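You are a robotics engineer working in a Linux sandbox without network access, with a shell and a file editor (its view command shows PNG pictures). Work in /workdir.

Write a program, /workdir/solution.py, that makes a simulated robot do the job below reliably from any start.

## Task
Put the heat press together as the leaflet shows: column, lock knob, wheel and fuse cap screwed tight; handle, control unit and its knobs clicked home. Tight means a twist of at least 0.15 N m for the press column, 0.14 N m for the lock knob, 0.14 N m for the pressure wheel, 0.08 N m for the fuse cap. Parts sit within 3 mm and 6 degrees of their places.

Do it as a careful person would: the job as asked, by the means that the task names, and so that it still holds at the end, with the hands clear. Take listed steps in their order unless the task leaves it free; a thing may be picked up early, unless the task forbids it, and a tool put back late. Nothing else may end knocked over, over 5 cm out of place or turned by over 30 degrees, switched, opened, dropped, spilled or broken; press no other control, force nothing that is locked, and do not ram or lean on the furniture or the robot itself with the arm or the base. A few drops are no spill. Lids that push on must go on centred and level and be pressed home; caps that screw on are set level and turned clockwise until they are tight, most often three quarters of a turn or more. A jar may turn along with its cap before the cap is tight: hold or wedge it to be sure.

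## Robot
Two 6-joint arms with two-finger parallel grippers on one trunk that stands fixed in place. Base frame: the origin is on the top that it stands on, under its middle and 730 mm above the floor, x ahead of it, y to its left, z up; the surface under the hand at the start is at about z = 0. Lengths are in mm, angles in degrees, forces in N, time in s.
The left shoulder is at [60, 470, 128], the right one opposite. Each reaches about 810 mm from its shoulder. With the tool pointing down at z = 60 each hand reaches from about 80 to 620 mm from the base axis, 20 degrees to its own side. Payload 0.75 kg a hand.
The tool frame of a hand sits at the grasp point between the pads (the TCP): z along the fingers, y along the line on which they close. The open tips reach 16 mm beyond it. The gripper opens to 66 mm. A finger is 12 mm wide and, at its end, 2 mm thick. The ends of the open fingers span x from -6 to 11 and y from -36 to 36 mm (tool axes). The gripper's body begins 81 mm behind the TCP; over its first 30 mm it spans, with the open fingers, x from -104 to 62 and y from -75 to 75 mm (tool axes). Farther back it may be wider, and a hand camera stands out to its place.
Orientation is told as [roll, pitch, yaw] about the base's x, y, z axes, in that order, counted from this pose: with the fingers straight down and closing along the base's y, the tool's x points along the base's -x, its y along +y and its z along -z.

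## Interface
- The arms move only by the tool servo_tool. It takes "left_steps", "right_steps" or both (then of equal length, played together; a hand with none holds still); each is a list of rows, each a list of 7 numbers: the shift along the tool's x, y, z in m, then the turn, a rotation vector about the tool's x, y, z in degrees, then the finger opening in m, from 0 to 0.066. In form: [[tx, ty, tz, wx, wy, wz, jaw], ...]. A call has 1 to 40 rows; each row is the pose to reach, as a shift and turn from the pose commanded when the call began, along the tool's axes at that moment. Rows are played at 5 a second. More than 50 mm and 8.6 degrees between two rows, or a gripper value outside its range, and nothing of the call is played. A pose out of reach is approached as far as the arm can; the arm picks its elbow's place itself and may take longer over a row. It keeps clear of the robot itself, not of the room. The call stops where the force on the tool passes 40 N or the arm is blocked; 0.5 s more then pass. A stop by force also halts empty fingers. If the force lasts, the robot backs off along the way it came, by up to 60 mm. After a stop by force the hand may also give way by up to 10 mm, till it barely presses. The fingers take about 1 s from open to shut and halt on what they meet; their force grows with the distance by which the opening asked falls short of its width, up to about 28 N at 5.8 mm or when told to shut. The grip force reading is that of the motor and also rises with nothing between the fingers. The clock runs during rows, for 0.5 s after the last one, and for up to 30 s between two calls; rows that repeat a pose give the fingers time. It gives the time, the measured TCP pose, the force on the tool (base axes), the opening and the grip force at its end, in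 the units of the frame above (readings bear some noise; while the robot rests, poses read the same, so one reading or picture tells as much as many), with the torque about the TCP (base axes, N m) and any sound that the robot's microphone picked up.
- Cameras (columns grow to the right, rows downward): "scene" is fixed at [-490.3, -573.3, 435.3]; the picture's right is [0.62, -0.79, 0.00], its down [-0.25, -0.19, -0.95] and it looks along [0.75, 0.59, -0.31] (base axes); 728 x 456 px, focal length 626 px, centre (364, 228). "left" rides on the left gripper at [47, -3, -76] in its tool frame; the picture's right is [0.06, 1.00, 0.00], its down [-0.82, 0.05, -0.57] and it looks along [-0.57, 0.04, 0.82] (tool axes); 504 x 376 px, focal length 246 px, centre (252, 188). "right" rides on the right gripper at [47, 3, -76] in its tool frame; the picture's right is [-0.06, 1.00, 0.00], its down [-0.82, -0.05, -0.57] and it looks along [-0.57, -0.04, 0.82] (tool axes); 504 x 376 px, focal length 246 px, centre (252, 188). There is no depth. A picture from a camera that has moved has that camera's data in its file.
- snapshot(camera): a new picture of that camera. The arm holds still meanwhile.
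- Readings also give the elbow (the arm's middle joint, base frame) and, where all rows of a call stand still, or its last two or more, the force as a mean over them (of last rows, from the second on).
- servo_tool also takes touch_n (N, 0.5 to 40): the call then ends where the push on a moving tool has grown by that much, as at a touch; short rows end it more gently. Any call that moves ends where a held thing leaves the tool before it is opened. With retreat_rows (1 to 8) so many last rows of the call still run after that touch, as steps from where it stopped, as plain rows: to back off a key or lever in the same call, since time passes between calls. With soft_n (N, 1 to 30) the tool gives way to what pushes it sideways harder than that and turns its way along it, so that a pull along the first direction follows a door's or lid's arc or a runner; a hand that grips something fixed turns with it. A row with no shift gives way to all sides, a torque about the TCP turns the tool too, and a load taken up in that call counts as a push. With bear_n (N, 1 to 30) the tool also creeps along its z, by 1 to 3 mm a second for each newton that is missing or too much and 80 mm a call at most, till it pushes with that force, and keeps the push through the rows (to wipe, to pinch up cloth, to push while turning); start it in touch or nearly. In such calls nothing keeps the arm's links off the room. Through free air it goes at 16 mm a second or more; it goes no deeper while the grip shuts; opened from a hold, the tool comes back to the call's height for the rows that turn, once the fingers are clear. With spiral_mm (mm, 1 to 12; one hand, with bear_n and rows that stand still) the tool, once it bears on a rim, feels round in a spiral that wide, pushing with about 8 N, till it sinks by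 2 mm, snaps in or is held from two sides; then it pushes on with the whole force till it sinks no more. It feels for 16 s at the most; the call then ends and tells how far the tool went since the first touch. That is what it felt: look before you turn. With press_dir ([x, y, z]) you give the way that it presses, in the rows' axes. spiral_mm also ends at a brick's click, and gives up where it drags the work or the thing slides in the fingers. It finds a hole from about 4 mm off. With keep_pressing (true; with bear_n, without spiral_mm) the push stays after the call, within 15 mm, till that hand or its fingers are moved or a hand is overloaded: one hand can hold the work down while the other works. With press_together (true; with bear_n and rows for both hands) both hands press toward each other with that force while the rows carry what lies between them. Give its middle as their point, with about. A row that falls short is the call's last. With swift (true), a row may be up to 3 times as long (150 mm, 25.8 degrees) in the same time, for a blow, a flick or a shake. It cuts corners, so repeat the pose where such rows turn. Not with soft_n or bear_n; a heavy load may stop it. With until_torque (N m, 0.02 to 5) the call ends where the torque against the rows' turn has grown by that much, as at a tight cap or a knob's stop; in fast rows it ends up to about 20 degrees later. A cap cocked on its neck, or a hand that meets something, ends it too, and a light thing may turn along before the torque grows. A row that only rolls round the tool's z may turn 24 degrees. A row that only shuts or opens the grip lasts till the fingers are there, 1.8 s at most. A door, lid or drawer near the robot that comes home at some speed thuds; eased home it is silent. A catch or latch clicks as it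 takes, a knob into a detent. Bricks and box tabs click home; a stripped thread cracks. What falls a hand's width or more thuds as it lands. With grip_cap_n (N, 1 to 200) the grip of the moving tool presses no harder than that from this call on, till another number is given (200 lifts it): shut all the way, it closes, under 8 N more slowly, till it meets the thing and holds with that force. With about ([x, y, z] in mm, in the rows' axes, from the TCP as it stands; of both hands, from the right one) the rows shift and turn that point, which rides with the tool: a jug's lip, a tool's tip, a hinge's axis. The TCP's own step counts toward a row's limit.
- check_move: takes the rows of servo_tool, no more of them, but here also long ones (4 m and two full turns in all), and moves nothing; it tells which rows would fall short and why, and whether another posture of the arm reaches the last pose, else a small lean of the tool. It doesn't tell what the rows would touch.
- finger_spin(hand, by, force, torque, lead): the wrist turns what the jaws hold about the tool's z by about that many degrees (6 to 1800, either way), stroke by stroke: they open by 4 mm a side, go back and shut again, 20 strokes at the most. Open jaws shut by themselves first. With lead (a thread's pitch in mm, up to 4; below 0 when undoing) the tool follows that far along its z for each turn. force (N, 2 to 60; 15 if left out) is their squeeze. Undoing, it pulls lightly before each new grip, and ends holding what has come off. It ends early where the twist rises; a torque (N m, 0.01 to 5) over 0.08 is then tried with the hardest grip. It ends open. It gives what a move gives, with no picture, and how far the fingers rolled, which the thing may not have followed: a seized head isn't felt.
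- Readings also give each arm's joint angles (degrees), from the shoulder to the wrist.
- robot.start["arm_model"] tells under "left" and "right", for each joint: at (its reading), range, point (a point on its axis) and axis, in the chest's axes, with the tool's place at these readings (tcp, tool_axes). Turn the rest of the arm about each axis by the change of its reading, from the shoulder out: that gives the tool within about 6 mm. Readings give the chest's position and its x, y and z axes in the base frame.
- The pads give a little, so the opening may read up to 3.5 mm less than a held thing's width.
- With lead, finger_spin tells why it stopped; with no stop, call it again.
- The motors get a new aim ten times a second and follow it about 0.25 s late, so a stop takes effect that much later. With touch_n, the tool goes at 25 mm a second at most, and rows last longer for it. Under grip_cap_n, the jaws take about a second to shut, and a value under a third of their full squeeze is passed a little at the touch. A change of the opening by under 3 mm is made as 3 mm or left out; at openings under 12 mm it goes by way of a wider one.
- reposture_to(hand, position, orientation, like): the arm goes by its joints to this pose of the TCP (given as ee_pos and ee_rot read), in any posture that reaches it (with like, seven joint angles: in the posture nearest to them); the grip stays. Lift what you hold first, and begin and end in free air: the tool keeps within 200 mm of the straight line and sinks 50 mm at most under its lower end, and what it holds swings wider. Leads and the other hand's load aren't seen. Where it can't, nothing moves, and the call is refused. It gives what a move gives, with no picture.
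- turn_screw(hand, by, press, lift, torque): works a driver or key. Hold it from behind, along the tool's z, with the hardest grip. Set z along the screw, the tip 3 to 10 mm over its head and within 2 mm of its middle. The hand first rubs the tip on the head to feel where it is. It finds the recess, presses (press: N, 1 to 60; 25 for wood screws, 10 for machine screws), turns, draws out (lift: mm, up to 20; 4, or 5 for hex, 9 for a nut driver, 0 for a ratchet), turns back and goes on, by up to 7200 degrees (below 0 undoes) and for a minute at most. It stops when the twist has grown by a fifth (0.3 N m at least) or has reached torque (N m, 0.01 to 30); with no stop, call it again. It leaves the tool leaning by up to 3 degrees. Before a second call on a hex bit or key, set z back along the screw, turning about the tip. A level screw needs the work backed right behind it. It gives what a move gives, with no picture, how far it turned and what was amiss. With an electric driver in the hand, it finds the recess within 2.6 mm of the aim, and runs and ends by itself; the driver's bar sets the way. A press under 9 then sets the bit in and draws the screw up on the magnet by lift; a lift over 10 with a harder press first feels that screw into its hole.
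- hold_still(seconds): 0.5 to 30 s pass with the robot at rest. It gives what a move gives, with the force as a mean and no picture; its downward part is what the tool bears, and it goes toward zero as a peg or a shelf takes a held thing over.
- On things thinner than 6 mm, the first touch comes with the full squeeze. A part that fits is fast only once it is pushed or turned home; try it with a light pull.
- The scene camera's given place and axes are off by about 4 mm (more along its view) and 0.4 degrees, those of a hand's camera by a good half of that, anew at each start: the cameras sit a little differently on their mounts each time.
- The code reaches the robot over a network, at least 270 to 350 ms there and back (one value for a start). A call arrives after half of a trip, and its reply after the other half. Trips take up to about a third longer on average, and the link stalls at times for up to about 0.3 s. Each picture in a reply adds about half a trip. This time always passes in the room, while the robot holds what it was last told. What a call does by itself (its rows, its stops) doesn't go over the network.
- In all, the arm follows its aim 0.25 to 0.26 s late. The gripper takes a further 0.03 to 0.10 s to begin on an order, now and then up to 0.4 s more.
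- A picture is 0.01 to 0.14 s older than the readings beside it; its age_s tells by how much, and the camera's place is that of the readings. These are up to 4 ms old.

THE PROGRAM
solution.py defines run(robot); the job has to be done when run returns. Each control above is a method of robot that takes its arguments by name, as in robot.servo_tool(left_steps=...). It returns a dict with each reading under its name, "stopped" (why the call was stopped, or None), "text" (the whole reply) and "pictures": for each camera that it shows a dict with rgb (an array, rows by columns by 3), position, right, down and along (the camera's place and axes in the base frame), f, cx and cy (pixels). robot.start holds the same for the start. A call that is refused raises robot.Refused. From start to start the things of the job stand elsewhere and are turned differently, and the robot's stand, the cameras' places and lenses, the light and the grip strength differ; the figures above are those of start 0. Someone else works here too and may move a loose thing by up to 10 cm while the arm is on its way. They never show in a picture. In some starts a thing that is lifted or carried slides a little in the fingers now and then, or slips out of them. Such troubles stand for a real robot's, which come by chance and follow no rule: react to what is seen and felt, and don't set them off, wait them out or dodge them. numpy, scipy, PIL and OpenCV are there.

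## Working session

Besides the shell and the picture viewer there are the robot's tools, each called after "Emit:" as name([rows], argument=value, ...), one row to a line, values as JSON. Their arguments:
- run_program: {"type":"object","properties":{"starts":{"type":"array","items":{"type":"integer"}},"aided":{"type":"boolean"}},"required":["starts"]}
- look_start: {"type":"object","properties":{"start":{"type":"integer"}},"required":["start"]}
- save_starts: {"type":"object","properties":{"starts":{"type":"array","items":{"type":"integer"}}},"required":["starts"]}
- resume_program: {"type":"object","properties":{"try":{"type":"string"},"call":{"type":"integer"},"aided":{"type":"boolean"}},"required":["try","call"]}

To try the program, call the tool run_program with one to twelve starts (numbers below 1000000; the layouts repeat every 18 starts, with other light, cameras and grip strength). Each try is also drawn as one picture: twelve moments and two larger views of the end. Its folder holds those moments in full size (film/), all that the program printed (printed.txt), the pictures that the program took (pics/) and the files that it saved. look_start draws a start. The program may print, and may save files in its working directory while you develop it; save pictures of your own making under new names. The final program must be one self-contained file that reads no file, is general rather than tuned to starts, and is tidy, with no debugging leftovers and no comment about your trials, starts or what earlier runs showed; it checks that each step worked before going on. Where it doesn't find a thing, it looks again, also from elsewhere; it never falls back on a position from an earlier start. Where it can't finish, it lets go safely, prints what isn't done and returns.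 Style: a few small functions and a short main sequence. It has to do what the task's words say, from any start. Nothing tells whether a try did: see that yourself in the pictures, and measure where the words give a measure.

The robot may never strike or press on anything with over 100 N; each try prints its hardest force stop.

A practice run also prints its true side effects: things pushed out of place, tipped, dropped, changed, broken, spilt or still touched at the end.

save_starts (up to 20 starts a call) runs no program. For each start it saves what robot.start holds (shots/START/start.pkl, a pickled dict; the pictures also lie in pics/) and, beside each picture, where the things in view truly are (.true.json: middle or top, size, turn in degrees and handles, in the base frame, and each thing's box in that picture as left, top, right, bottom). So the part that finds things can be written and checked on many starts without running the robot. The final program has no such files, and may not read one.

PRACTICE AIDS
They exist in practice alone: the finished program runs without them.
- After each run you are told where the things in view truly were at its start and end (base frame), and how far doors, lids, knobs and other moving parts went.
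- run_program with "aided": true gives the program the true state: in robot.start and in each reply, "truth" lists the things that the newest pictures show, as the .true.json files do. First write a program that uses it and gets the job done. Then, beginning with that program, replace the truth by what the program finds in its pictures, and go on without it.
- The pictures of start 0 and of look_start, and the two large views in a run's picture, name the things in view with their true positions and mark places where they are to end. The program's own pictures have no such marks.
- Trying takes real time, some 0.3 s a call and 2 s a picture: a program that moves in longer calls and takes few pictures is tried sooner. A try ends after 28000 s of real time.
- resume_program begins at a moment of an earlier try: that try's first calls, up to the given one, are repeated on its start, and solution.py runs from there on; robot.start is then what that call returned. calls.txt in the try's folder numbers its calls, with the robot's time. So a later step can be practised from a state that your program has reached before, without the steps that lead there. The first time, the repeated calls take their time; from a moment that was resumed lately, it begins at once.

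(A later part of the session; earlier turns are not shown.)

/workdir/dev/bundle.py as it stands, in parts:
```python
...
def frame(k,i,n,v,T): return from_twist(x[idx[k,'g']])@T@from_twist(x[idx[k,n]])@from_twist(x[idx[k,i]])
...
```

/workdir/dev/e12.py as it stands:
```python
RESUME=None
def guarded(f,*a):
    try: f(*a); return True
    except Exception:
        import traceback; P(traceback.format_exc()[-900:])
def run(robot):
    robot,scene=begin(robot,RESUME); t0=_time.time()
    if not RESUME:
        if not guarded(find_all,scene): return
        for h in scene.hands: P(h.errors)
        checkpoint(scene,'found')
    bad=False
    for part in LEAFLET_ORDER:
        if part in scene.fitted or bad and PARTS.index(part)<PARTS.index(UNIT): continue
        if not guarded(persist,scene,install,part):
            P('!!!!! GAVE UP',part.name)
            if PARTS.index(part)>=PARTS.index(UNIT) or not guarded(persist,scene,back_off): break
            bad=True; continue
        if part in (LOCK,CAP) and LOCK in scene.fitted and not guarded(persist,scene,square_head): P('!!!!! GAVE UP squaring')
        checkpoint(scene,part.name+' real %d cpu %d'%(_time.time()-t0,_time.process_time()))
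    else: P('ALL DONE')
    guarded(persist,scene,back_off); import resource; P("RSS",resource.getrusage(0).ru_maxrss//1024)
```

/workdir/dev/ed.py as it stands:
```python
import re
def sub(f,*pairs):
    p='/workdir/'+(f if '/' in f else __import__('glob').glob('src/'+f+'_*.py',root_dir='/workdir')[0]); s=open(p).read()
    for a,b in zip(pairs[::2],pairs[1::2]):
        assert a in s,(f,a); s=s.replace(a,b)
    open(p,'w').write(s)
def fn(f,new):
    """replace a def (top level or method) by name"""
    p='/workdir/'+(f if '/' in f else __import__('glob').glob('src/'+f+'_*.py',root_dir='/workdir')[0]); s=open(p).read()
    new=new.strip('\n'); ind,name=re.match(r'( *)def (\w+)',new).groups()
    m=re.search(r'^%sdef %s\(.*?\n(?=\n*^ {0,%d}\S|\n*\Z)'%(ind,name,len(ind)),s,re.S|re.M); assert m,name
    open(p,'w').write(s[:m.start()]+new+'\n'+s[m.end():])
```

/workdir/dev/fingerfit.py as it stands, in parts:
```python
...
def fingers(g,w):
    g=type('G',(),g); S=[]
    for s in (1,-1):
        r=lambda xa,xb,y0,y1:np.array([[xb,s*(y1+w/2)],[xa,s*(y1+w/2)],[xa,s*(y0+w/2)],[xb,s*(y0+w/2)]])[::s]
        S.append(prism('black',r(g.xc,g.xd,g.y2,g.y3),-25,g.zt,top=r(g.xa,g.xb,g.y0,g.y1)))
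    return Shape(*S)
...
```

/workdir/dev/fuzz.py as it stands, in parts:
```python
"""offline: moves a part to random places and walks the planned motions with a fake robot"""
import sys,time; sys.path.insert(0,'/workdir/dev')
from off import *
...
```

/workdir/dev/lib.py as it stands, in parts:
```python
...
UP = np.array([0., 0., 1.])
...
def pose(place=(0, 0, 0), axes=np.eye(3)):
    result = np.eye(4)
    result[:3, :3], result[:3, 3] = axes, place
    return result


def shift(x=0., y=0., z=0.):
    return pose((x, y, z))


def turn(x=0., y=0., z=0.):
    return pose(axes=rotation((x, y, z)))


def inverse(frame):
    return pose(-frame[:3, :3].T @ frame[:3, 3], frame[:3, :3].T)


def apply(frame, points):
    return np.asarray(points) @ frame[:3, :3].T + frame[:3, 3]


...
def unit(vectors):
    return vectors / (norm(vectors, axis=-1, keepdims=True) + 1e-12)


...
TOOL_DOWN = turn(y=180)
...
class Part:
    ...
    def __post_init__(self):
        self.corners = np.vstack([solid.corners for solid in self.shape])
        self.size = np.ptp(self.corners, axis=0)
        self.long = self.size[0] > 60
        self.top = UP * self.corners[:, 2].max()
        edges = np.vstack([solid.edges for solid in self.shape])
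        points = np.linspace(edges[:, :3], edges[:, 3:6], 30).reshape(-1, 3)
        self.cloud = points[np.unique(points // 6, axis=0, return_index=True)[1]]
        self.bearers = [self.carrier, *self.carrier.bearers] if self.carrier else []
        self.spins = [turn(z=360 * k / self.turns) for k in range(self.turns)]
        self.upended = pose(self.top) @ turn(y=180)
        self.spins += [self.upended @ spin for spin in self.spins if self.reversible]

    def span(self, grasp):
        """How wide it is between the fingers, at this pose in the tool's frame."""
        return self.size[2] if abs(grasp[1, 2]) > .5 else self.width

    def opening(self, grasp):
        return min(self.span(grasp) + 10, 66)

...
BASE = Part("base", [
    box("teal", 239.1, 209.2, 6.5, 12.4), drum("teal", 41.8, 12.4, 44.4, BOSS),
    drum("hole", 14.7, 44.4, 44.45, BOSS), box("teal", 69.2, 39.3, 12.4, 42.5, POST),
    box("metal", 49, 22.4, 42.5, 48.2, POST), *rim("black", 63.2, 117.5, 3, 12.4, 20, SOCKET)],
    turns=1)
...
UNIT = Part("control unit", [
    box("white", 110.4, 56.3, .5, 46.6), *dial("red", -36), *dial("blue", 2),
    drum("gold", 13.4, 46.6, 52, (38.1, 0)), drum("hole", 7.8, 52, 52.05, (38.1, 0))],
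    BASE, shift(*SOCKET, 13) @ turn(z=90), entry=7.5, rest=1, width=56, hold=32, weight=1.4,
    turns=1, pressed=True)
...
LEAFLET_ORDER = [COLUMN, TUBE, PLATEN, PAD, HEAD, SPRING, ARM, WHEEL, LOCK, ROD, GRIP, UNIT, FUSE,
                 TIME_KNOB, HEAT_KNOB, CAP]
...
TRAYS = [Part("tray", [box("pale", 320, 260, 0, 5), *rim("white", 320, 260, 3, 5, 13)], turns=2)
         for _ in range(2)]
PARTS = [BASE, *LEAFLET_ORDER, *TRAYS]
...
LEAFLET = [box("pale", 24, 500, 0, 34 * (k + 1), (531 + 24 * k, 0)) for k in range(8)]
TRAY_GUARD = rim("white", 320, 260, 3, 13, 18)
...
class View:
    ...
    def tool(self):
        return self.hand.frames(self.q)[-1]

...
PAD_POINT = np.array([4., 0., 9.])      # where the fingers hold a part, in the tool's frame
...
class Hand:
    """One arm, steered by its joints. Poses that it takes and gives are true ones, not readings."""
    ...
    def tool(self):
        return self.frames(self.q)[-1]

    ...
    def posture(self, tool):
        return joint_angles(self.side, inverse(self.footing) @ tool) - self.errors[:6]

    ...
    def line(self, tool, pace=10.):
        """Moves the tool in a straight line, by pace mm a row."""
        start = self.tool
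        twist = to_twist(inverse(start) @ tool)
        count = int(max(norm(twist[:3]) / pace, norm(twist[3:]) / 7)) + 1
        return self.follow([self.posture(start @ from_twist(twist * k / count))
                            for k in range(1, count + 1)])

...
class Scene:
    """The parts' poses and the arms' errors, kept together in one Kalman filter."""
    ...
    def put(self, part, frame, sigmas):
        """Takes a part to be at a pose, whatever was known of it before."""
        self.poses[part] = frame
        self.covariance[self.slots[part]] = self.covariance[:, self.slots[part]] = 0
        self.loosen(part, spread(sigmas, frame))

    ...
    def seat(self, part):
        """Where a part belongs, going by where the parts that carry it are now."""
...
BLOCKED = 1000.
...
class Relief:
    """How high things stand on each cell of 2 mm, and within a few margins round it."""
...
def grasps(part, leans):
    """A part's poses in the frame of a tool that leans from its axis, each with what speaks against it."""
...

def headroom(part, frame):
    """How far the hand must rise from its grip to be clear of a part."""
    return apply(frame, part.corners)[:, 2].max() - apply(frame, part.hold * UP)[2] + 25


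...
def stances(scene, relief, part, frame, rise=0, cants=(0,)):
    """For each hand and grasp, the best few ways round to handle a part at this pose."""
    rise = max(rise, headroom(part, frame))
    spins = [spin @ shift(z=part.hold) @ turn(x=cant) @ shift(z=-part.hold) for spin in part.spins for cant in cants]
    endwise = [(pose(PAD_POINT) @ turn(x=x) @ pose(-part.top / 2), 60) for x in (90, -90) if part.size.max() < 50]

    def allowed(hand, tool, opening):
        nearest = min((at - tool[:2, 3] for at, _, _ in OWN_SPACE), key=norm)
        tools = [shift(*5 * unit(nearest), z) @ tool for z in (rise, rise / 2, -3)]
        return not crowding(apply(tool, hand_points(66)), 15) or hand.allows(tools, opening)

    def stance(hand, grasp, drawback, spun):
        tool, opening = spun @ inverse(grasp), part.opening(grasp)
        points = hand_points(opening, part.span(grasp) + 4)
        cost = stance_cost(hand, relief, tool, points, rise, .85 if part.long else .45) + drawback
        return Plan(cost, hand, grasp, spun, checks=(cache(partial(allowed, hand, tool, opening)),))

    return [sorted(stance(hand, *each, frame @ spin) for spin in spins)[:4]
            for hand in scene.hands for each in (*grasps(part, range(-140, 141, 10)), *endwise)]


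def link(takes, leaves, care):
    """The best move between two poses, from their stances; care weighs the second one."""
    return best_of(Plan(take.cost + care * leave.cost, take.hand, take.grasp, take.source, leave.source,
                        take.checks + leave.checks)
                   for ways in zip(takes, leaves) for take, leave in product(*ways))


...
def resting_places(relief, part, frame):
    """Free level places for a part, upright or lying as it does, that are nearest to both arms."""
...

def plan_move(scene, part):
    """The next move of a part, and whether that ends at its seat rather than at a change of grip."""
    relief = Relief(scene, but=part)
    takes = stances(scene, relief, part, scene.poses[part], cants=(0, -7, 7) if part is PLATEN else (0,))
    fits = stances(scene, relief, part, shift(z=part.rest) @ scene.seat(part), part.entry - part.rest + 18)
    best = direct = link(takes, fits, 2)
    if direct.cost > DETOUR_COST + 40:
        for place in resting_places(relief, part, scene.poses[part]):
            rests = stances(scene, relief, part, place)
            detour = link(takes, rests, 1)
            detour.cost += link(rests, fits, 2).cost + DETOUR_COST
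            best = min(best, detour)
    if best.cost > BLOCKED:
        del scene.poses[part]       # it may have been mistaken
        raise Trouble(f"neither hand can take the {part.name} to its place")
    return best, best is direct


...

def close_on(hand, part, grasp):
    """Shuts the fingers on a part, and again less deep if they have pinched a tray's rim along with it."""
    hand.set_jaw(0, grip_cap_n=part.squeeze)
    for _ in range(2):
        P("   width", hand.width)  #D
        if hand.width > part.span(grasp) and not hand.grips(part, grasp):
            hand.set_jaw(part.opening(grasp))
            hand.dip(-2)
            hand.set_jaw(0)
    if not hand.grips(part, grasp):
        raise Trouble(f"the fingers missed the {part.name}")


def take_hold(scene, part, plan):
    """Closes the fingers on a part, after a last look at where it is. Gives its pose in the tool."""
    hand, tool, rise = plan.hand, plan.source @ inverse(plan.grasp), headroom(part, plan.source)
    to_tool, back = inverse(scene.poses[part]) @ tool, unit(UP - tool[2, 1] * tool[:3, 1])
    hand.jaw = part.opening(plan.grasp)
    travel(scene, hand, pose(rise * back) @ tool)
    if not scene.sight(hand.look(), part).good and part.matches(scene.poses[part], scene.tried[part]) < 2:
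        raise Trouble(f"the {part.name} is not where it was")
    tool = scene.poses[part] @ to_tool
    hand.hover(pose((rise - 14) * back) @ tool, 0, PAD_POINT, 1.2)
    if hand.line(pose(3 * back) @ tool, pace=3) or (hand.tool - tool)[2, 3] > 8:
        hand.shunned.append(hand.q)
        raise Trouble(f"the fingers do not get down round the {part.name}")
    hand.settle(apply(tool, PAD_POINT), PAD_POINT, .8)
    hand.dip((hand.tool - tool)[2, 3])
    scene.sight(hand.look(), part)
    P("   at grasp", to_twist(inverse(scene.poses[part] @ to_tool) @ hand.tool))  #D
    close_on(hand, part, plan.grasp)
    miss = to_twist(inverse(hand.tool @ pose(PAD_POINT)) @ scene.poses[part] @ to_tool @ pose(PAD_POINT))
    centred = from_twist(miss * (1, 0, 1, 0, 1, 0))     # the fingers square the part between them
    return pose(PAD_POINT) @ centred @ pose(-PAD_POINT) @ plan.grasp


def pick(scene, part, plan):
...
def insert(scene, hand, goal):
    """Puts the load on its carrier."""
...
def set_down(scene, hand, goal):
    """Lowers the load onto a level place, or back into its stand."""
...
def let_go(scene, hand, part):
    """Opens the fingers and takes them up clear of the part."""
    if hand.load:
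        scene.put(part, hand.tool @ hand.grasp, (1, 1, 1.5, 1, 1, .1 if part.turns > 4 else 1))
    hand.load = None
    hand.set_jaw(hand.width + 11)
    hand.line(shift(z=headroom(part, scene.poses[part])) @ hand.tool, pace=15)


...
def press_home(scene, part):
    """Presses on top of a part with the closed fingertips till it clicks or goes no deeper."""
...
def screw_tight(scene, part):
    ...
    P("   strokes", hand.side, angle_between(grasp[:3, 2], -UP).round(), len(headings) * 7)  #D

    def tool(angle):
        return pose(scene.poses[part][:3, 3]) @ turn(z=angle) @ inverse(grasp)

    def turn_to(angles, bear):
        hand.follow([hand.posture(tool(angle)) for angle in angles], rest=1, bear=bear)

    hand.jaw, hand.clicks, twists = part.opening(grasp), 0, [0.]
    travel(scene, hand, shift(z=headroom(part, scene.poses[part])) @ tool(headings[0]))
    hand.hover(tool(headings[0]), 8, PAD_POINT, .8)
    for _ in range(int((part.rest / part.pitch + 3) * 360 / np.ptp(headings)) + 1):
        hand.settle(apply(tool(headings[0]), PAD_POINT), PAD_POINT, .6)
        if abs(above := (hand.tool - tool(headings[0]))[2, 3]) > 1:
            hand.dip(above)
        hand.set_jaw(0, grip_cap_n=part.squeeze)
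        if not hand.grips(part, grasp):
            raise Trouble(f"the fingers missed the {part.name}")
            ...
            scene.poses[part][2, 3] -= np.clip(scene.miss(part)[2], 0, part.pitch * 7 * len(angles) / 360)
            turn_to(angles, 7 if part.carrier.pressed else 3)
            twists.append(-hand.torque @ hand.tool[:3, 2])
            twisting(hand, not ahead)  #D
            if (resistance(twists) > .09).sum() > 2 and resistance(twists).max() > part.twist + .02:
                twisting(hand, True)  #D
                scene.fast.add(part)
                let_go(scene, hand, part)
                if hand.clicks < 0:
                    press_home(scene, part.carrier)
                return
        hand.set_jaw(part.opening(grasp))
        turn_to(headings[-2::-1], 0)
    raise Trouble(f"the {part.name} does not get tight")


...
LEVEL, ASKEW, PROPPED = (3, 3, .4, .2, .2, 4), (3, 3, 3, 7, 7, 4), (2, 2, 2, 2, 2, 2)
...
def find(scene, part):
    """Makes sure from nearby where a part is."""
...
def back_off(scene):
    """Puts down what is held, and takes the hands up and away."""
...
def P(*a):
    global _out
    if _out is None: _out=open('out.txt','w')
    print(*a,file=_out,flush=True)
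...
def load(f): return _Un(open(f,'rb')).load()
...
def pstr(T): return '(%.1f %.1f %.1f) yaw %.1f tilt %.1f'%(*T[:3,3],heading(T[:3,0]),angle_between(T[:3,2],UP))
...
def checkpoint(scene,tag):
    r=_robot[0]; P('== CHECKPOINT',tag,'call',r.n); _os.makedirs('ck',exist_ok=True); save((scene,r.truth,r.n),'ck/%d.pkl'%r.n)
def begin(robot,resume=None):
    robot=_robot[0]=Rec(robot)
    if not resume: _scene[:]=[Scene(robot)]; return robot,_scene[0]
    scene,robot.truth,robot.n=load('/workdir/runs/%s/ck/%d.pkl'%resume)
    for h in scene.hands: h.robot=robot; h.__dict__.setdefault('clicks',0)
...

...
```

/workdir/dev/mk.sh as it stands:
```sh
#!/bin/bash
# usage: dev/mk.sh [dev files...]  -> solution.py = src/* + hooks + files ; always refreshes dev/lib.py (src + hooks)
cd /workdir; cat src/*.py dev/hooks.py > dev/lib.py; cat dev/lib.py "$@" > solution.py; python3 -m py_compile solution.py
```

View /workdir/view/a.png

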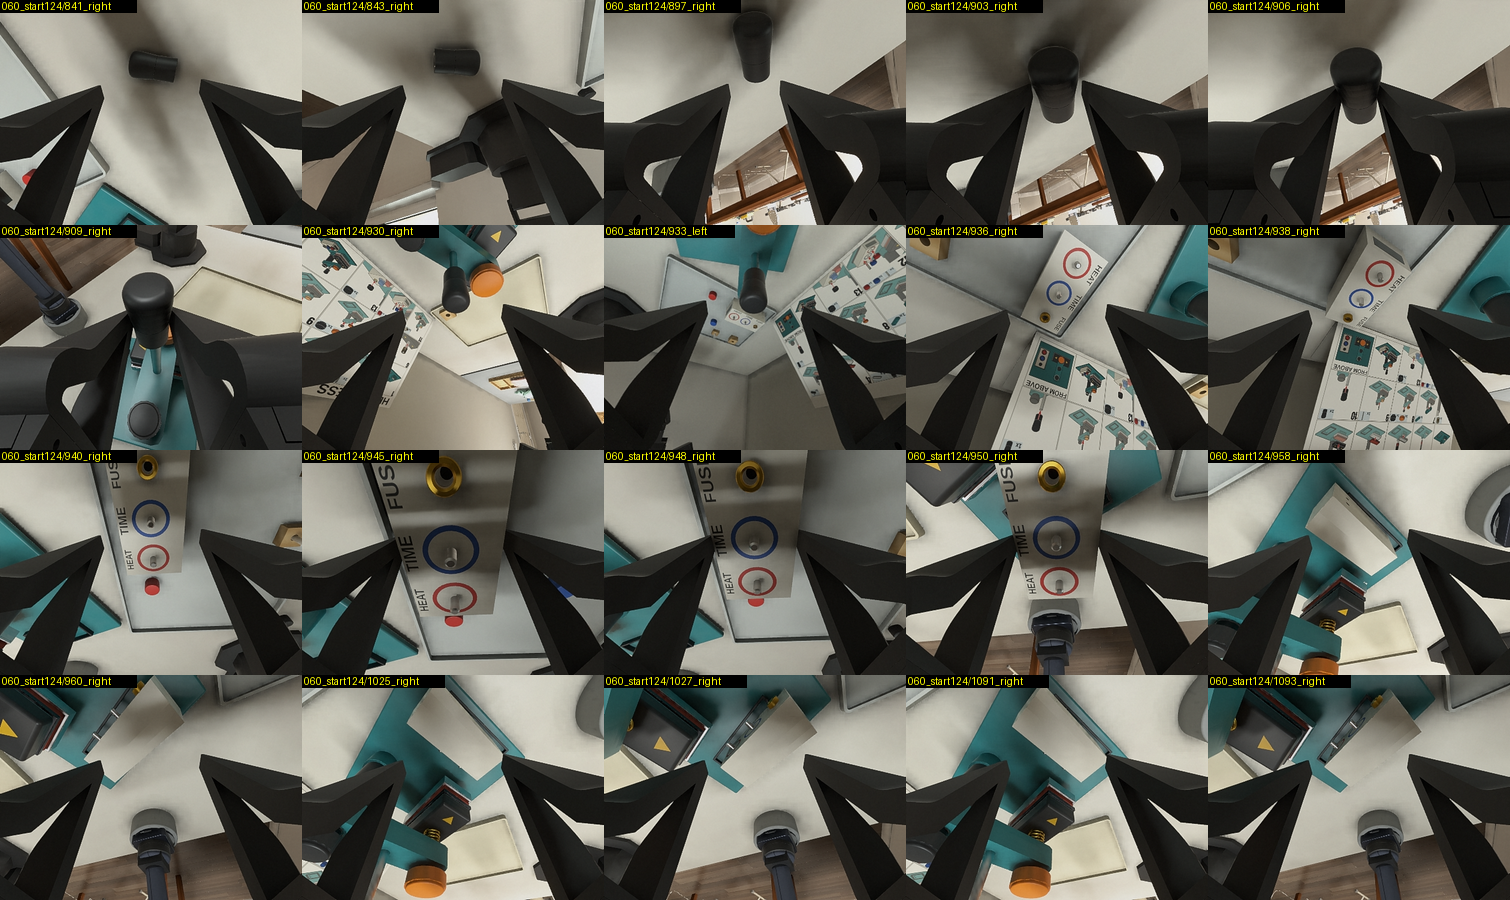

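```bash
cd /workdir; rm -rf src_bak_ctx16; cp -r src src_bak_ctx16
python3 - <<'E'
import sys; sys.path.insert(0,'dev')
from ed import *
sub('h','''                if hand.clicks < 0:
                    press_home(scene, part.carrier)
''','''                if part.carrier.pressed:        # the strokes may have worked it loose
                    press_home(scene, part.carrier)
''','''    hand.jaw, hand.clicks, twists = part.opening(grasp), 0, [0.]
''','''    hand.jaw, twists = part.opening(grasp), [0.]
''','''    to_tool, back = inverse(scene.poses[part]) @ tool, unit(UP - tool[2, 1] * tool[:3, 1])
''','''    to_tool, back = inverse(scene.poses[part]) @ tool, way_up(tool)
''','''    hand.line(shift(z=headroom(part, scene.poses[part])) @ hand.tool, pace=15)
''','''    hand.line(pose(headroom(part, scene.poses[part]) * way_up(hand.tool)) @ hand.tool, pace=15)
''','''def close_on(hand, part, grasp):
''','''def way_up(tool):
    """The steepest direction along the faces of the fingers."""
    return unit(UP - tool[2, 1] * tool[:3, 1])


def close_on(hand, part, grasp):
''')
sub('c','''        self.top = UP * self.corners[:, 2].max()
''','''        self.top = UP * self.corners[:, 2].max()
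        flanks = self.corners[np.abs(self.corners[:, 1]) > .4 * self.size[1]]
        self.thickness = flanks[:, 2].max() if self.long else self.size[2]
''','''        return self.size[2] if abs(grasp[1, 2]) > .5 else self.width
''','''        return self.thickness if abs(grasp[1, 2]) > .5 else self.width
''')
sub('g','''def headroom(part, frame):
''','''def endwise_grasps(part):
    """Likewise with the fingers on its foot and its top: a small part at its middle, a long one at a flank."""
    for x in (90, -90) if part.size.max() < 50 else ():
        yield pose(PAD_POINT) @ turn(x=x) @ pose(-part.top / 2), 60
    for side, spin, lean in product((1, -1) if part.long else (), (0, 180), range(-45, 46, 15)):
        flank = shift(0, side * (part.size[1] / 2 - 10), part.thickness / 2) @ turn(x=-90 * side)
        yield inverse(flank @ turn(z=spin) @ turn(y=-lean) @ TOOL_DOWN @ pose(-PAD_POINT)), 60


def headroom(part, frame):
''','''    endwise = [(pose(PAD_POINT) @ turn(x=x) @ pose(-part.top / 2), 60) for x in (90, -90) if part.size.max() < 50]
''','','''(*grasps(part, range(-140, 141, 10)), *endwise)]''','''(*grasps(part, range(-140, 141, 10)), *endwise_grasps(part))]''',
'''def plan_move(scene, part):
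''','''def tipped_places(relief, part, frame):
    """Poses at which a part that is on its flank stands on an edge, so as to fall on its foot when let go."""
    tipped = turn(x=38 * np.sign(frame[2, 1]))
    for place in resting_places(relief, part, np.eye(4)):
        yield place @ shift(z=-apply(tipped, part.corners)[:, 2].min()) @ tipped


def plan_move(scene, part):
''','''    if best.cost > BLOCKED:
        del scene.poses[part]       # it may have been mistaken
''','''    if best.cost > BLOCKED and part.long and abs(scene.poses[part][2, 1]) > .6:
        for place in tipped_places(relief, part, scene.poses[part]):
            best = min(best, link(takes, stances(scene, relief, part, place), 1))
    if best.cost > BLOCKED:
        del scene.poses[part]       # it may have been mistaken
''')
E
cat > dev/e23.py <<'E'

# dev gym: lays the unit on its side, then fits it
def lay_down(scene,part,sign):
    find(scene,part); relief=Relief(scene,but=part); takes=stances(scene,relief,part,scene.poses[part])
    t=turn(x=57.5*sign); t=shift(z=-apply(t,part.corners)[:,2].min())@t
    ways=[(link(takes,stances(scene,relief,part,p@t),1),p) for p in list(resting_places(relief,part,np.eye(4)))[::2]]
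    plan,place=min(ways,key=lambda w:w[0].cost); P('LAY',plan.cost,pstr(place))
    pick(scene,part,plan); set_down(scene,plan.hand,plan.goal); let_go(scene,plan.hand,part)
    scene.fallen[part]=shift(z=60)@place; scene.put(part,place,ASKEW); back_off(scene)
def run(robot):
    s=int(_os.getcwd().split('start')[-1].split('_')[0])
    robot,scene=begin(robot)
    if not guarded(find_all,scene): return
    if not guarded(lay_down,scene,UNIT,1 if s%2 else -1): return
    checkpoint(scene,'laid')
    P('OK' if guarded(persist,scene,install,UNIT) else '!!!!! GAVE UP'); guarded(persist,scene,back_off)
E
dev/mk.sh dev/e12.py dev/e23.py
cat > /tmp/t.py <<'E'
import sys,time,pickle,glob; sys.path.insert(0,'/workdir/dev')
from lib import *
import lib
class R: pass
r=R(); r.start=pickle.load(open(sorted(glob.glob('/workdir/shots/*/start.pkl'))[0],'rb'))
Hand.allows=lambda *a:True
print([(p.name,p.thickness) for p in PARTS if p.long])
sc=Scene(r)
sc.put(BASE, shift(281,-12,0)@turn(z=-156), (1,)*6)
for p in LEAFLET_ORDER[:11]: sc.put(p, sc.seat(p), (1,)*6); sc.fitted.append(p); sc.in_stand.discard(p)
sc.put(TRAYS[0],shift(350,-300,0)@turn(z=90),(1,)*6); sc.put(TRAYS[1],shift(350,290,0)@turn(z=90),(1,)*6)
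sc.fixtures+=[(TRAY_GUARD,sc.poses[t]) for t in TRAYS]+[(LEAFLET,shift(y=-12))]
for sg in (1,-1):
    sc.put(UNIT, shift(217,-55,47)@turn(z=114)@turn(x=90*sg)@pose(-UNIT.top/2),(1,)*6)
    t=time.time()
    try:
        plan,final=plan_move(sc,UNIT); tool=plan.goal@inverse(plan.grasp)
        print(sg,plan.cost,plan.hand.side,final,pstr(plan.goal),'take',plan.hand.posture(plan.source@inverse(plan.grasp)).round(),'leave',plan.hand.posture(tool).round(),UNIT.span(plan.grasp),time.time()-t)
    except Trouble as e: print(e,time.time()-t)
E
cd /tmp; python3 t.py
```

```text
[('base', np.float64(44.4)), ('lower platen', np.float64(18.5)), ('silicone pad', np.float64(10.8)), ('heater head', np.float64(29.0)), ('press arm', np.float64(26.0)), ('control unit', np.float64(46.6)), ('tray', np.float64(13.0)), ('tray', np.float64(13.0))]
1 230.9425853609403 right False (100.0 -195.0 16.9) yaw -30.0 tilt 38.0 take [ 70.  21.  91.   0.  68. -44.] leave [ 73.  29.  99.  11. 103. 101.] 46.6 12.102801084518433
-1 231.80007131527847 right False (100.0 -165.0 16.9) yaw 120.0 tilt 38.0 take [ 69.  23.  89.   0.  69. -45.] leave [ 65.  29. 100.  27.  97. -63.] 46.6 12.114554643630981
```

Emit:
run_program(starts=[2032,2019,2022,2025,2028,2029], aided=true)

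```text
start 2032: the program ran to its end; ended at 441 s after 223 calls; force stops 0; side effects: none; picture: runs/061_start2032/film.png
truly, at the start (base frame, mm): heat press base middle [281.0, -12.0, 25.0], turned -155.0 degrees; lower platen middle [232.0, 342.0, 15.0], turned -90.0 degrees; silicone pad middle [63.0, 246.0, 6.0], turned -137.0 degrees; heater head middle [355.0, 319.0, 54.0], turned 156.0 degrees; coil spring middle [159.0, 163.0, 13.0], turned -67.0 degrees; spacer tube middle [296.0, 227.0, 45.0], turned 17.0 degrees; press arm middle [475.0, 317.0, 18.0], turned 0.0 degrees; fuse middle [385.0, -385.0, 21.0], turned -90.0 degrees; press column middle [465.0, 198.0, 73.0], turned -90.0 degrees; lock knob middle [68.0, -338.0, 12.0], turned 76.0 degrees; pressure wheel middle [268.0, -414.0, 17.0], turned -57.0 degrees; handle rod middle [460.0, -385.0, 48.0], turned -90.0 degrees; handle grip middle [59.0, -258.0, 13.0], turned -137.0 degrees; control unit middle [425.0, -225.0, 34.0], turned -90.0 degrees; heat knob middle [315.0, -220.0, 13.0], turned -90.0 degrees; time knob middle [358.0, -330.0, 13.0], turned 28.0 degrees
truly, at the end (base frame, mm): heat press base middle [281.0, -12.0, 25.0], turned -155.0 degrees; lower platen middle [232.0, 342.0, 15.0], turned -90.0 degrees; silicone pad middle [63.0, 246.0, 6.0], turned -137.0 degrees; heater head middle [355.0, 319.0, 54.0], turned 156.0 degrees; coil spring middle [159.0, 163.0, 13.0], turned -67.0 degrees; spacer tube middle [296.0, 227.0, 45.0], turned 17.0 degrees; press arm middle [475.0, 317.0, 18.0], turned 0.0 degrees; fuse middle [385.0, -385.0, 21.0], turned -90.0 degrees; press column middle [465.0, 198.0, 73.0], turned -90.0 degrees; lock knob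 middle [68.0, -338.0, 12.0], turned 76.0 degrees; pressure wheel middle [268.0, -414.0, 17.0], turned -57.0 degrees; handle rod middle [460.0, -385.0, 48.0], turned -90.0 degrees; handle grip middle [59.0, -258.0, 13.0], turned -137.0 degrees; control unit middle [206.0, -35.0, 42.0], turned -155.0 degrees; heat knob middle [398.0, -275.0, 13.0], turned -92.0 degrees; time knob middle [358.0, -330.0, 13.0], turned 28.0 degrees

start 2019: the program ran to its end; ended at 743 s after 345 calls; force stops 0; side effects: none; picture: runs/061_start2019/film.png
truly, at the start (base frame, mm): heat press base middle [333.0, 125.0, 25.0], turned -86.0 degrees; lower platen middle [161.0, 317.0, 10.0], turned 100.0 degrees; silicone pad middle [311.0, 505.0, 11.0], turned -89.0 degrees; heater head middle [396.0, 507.0, 54.0], turned -89.0 degrees; coil spring middle [230.0, 343.0, 18.0], turned -138.0 degrees; spacer tube middle [290.0, 406.0, 45.0], turned 146.0 degrees; press arm middle [471.0, 483.0, 18.0], turned 1.0 degrees; fuse middle [385.0, -235.0, 21.0], turned -90.0 degrees; press column middle [464.0, 364.0, 73.0], turned -89.0 degrees; lock knob middle [70.0, -248.0, 12.0], turned 123.0 degrees; pressure wheel middle [264.0, -217.0, 17.0], turned 56.0 degrees; handle rod middle [460.0, -235.0, 48.0], turned -90.0 degrees; handle grip middle [61.0, -74.0, 13.0], turned -139.0 degrees; control unit middle [425.0, -75.0, 34.0], turned -90.0 degrees; heat knob middle [315.0, -70.0, 13.0], turned -90.0 degrees; time knob middle [457.0, -311.0, 8.0], turned -97.0 degrees
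truly, at the end (base frame, mm): heat press base middle [333.0, 125.0, 25.0], turned -86.0 degrees; lower platen middle [161.0, 317.0, 10.0], turned 100.0 degrees; silicone pad middle [311.0, 505.0, 11.0], turned -89.0 degrees; heater head middle [396.0, 507.0, 54.0], turned -89.0 degrees; coil spring middle [230.0, 343.0, 18.0], turned -138.0 degrees; spacer tube middle [290.0, 406.0, 45.0], turned 146.0 degrees; press arm middle [471.0, 483.0, 18.0], turned 1.0 degrees; fuse middle [385.0, -235.0, 21.0], turned -90.0 degrees; press column middle [464.0, 364.0, 73.0], turned -89.0 degrees; lock knob middle [70.0, -248.0, 12.0], turned 123.0 degrees; pressure wheel middle [264.0, -217.0, 17.0], turned 56.0 degrees; handle rod middle [460.0, -235.0, 48.0], turned -90.0 degrees; handle grip middle [61.0, -74.0, 13.0], turned -139.0 degrees; control unit middle [329.0, 46.0, 42.0], turned -86.0 degrees; heat knob middle [315.0, -70.0, 13.0], turned -90.0 degrees; time knob middle [457.0, -311.0, 8.0], turned -97.0 degrees

start 2022: the program ran to its end; ended at 452 s after 235 calls; force stops 0; side effects: none; picture: runs/061_start2022/film.png
truly, at the start (base frame, mm): heat press base middle [330.0, 112.0, 25.0], turned -96.0 degrees; lower platen middle [265.0, 425.0, 15.0], turned 15.0 degrees; silicone pad middle [320.0, 335.0, 11.0], turned -4.0 degrees; heater head middle [400.0, 442.0, 54.0], turned -90.0 degrees; coil spring middle [50.0, 328.0, 13.0], turned 47.0 degrees; spacer tube middle [109.0, 264.0, 40.0], turned 29.0 degrees; press arm middle [475.0, 417.0, 18.0], turned 0.0 degrees; press column middle [465.0, 298.0, 73.0], turned -90.0 degrees; pressure wheel middle [264.0, -93.0, 17.0], turned 34.0 degrees; handle rod middle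 [460.0, -285.0, 48.0], turned -90.0 degrees; handle grip middle [124.0, -290.0, 13.0], turned -98.0 degrees; control unit middle [425.0, -125.0, 34.0], turned -90.0 degrees; heat knob middle [331.0, -108.0, 13.0], turned 50.0 degrees; time knob middle [369.0, -180.0, 13.0], turned -19.0 degrees; fuse cap middle [488.0, -369.0, 7.0], turned -140.0 degrees; platen tray middle [350.0, 390.0, 10.0], turned -90.0 degrees
truly, at the end (base frame, mm): heat press base middle [330.0, 112.0, 25.0], turned -96.0 degrees; lower platen middle [265.0, 425.0, 15.0], turned 15.0 degrees; silicone pad middle [320.0, 335.0, 11.0], turned -4.0 degrees; heater head middle [400.0, 442.0, 54.0], turned -90.0 degrees; coil spring middle [50.0, 328.0, 13.0], turned 47.0 degrees; spacer tube middle [109.0, 264.0, 40.0], turned 29.0 degrees; press arm middle [475.0, 417.0, 18.0], turned 0.0 degrees; fuse middle [385.0, -285.0, 21.0], turned -90.0 degrees; press column middle [465.0, 298.0, 73.0], turned -90.0 degrees; pressure wheel middle [264.0, -93.0, 17.0], turned 34.0 degrees; handle rod middle [460.0, -285.0, 48.0], turned -90.0 degrees; handle grip middle [124.0, -290.0, 13.0], turned -98.0 degrees; control unit middle [312.0, 36.0, 42.0], turned -96.0 degrees; heat knob middle [331.0, -108.0, 13.0], turned 50.0 degrees; time knob middle [369.0, -180.0, 13.0], turned -19.0 degrees; fuse cap middle [488.0, -369.0, 7.0], turned -140.0 degrees

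start 2025: the program ran to its end; ended at 436 s after 226 calls; force stops 0; side effects: none; picture: runs/061_start2025/film.png
truly, at the start (base frame, mm): heat press base middle [346.0, 66.0, 25.0], turned -93.0 degrees; lower platen middle [232.0, 392.0, 15.0], turned -90.0 degrees; silicone pad middle [315.0, 392.0, 11.0], turned -90.0 degrees; heater head middle [403.0, 362.0, 54.0], turned -87.0 degrees; coil spring middle [245.0, 300.0, 18.0], turned -143.0 degrees; spacer tube middle [130.0, 322.0, 40.0], turned 145.0 degrees; press arm middle [475.0, 367.0, 18.0], turned 0.0 degrees; fuse middle [385.0, -335.0, 21.0], turned -90.0 degrees; press column middle [465.0, 248.0, 73.0], turned -90.0 degrees; pressure wheel middle [121.0, -140.0, 12.0], turned -79.0 degrees; handle rod middle [460.0, -335.0, 48.0], turned -90.0 degrees; handle grip middle [132.0, -354.0, 13.0], turned -116.0 degrees; control unit middle [425.0, -175.0, 34.0], turned -90.0 degrees; heat knob middle [474.0, -86.0, 8.0], turned -93.0 degrees; time knob middle [318.0, -281.0, 13.0], turned 56.0 degrees; fuse cap middle [376.0, -420.0, 7.0], turned -117.0 degrees
truly, at the end (base frame, mm): heat press base middle [346.0, 66.0, 25.0], turned -93.0 degrees; lower platen middle [232.0, 392.0, 15.0], turned -90.0 degrees; silicone pad middle [315.0, 392.0, 11.0], turned -90.0 degrees; heater head middle [403.0, 362.0, 54.0], turned -87.0 degrees; coil spring middle [245.0, 300.0, 18.0], turned -143.0 degrees; spacer tube middle [130.0, 322.0, 40.0], turned 145.0 degrees; press arm middle [475.0, 367.0, 18.0], turned 0.0 degrees; fuse middle [385.0, -335.0, 21.0], turned -90.0 degrees; press column middle [465.0, 248.0, 73.0], turned -90.0 degrees; lock knob middle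 [270.0, -229.0, 17.0], turned 8.0 degrees; handle rod middle [460.0, -335.0, 48.0], turned -90.0 degrees; control unit middle [333.0, -12.0, 42.0], turned -93.0 degrees; heat knob middle [474.0, -86.0, 8.0], turned -93.0 degrees; time knob middle [318.0, -281.0, 13.0], turned 56.0 degrees; fuse cap middle [376.0, -420.0, 7.0], turned -117.0 degrees; platen tray middle [350.0, 340.0, 10.0], turned -90.0 degrees

start 2028: the program ran to its end; ended at 4293 s after 1079 calls; force stops 0; side effects: none; picture: runs/061_start2028/film.png
truly, at the start (base frame, mm): heat press base middle [299.0, 4.0, 25.0], turned 165.0 degrees; lower platen middle [232.0, 342.0, 15.0], turned -90.0 degrees; silicone pad middle [315.0, 342.0, 11.0], turned -90.0 degrees; heater head middle [400.0, 342.0, 54.0], turned -90.0 degrees; spacer tube middle [303.0, 214.0, 45.0], turned 42.0 degrees; press arm middle [475.0, 317.0, 18.0], turned 0.0 degrees; fuse middle [385.0, -385.0, 21.0], turned -90.0 degrees; press column middle [465.0, 198.0, 73.0], turned -90.0 degrees; pressure wheel middle [28.0, -268.0, 12.0], turned -76.0 degrees; handle rod middle [460.0, -385.0, 48.0], turned -90.0 degrees; control unit middle [425.0, -225.0, 34.0], turned -90.0 degrees; heat knob middle [315.0, -220.0, 13.0], turned -90.0 degrees; time knob middle [365.0, -345.0, 13.0], turned 63.0 degrees; fuse cap middle [339.0, -284.0, 12.0], turned 1.0 degrees; control tray middle [350.0, -300.0, 13.0], turned -90.0 degrees; platen tray middle [350.0, 290.0, 10.0], turned -90.0 degrees
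truly, at the end (base frame, mm): heat press base middle [299.0, 4.0, 25.0], turned 165.0 degrees; lower platen middle [232.0, 342.0, 15.0], turned -90.0 degrees; silicone pad middle [315.0, 342.0, 11.0], turned -90.0 degrees; heater head middle [400.0, 342.0, 54.0], turned -90.0 degrees; coil spring middle [112.0, 215.0, 13.0], turned 47.0 degrees; spacer tube middle [303.0, 214.0, 45.0], turned 42.0 degrees; press arm middle [475.0, 317.0, 18.0], turned 0.0 degrees; fuse middle [385.0, -385.0, 21.0], turned -90.0 degrees; press column middle [465.0, 198.0, 73.0], turned -90.0 degrees; lock knob middle [228.0, -263.0, 17.0], turned -113.0 degrees; pressure wheel middle [28.0, -268.0, 12.0], turned -76.0 degrees; handle rod middle [460.0, -385.0, 48.0], turned -90.0 degrees; handle grip middle [242.0, -362.0, 18.0], turned 53.0 degrees; control unit middle [120.0, -85.0, 36.0], turned 151.0 degrees; heat knob middle [315.0, -220.0, 13.0], turned -90.0 degrees; time knob middle [365.0, -345.0, 13.0], turned 63.0 degrees

start 2029: the program ran to its end; ended at 556 s after 367 calls; force stops 1, the hardest at 40 N; side effects: none; picture: runs/061_start2029/film.png
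truly, at the start (base frame, mm): heat press base middle [348.0, 66.0, 25.0], turned -8.0 degrees; lower platen middle [227.0, 407.0, 15.0], turned -91.0 degrees; silicone pad middle [310.0, 406.0, 11.0], turned -91.0 degrees; heater head middle [395.0, 404.0, 54.0], turned -91.0 degrees; spacer tube middle [317.0, 312.0, 45.0], turned -168.0 degrees; press arm middle [470.0, 377.0, 18.0], turned -1.0 degrees; fuse middle [385.0, -335.0, 21.0], turned -90.0 degrees; press column middle [457.0, 259.0, 73.0], turned -91.0 degrees; lock knob middle [59.0, -129.0, 12.0], turned -115.0 degrees; pressure wheel middle [83.0, -280.0, 12.0], turned -80.0 degrees; handle rod middle [460.0, -335.0, 48.0], turned -90.0 degrees; handle grip middle [255.0, -177.0, 18.0], turned -145.0 degrees; control unit middle [425.0, -175.0, 34.0], turned -90.0 degrees; heat knob middle [322.0, -150.0, 13.0], turned 5.0 degrees; time knob middle [334.0, -295.0, 13.0], turned 119.0 degrees; fuse cap middle [313.0, -415.0, 7.0], turned 2.0 degrees
truly, at the end (base frame, mm): heat press base middle [348.0, 66.0, 25.0], turned -8.0 degrees; lower platen middle [227.0, 407.0, 15.0], turned -91.0 degrees; silicone pad middle [310.0, 406.0, 11.0], turned -91.0 degrees; heater head middle [395.0, 404.0, 54.0], turned -91.0 degrees; spacer tube middle [317.0, 312.0, 45.0], turned -168.0 degrees; press arm middle [470.0, 377.0, 18.0], turned -1.0 degrees; fuse middle [385.0, -335.0, 21.0], turned -90.0 degrees; press column middle [457.0, 259.0, 73.0], turned -91.0 degrees; lock knob middle [59.0, -129.0, 12.0], turned -115.0 degrees; pressure wheel middle [83.0, -280.0, 12.0], turned -80.0 degrees; handle rod middle [460.0, -335.0, 48.0], turned -90.0 degrees; handle grip middle [252.0, -173.0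, 18.0], turned 136.0 degrees; control unit middle [424.0, 45.0, 42.0], turned -8.0 degrees; heat knob middle [322.0, -150.0, 13.0], turned 5.0 degrees; time knob middle [334.0, -295.0, 13.0], turned 119.0 degrees; fuse cap middle [313.0, -415.0, 7.0], turned 2.0 degrees
```

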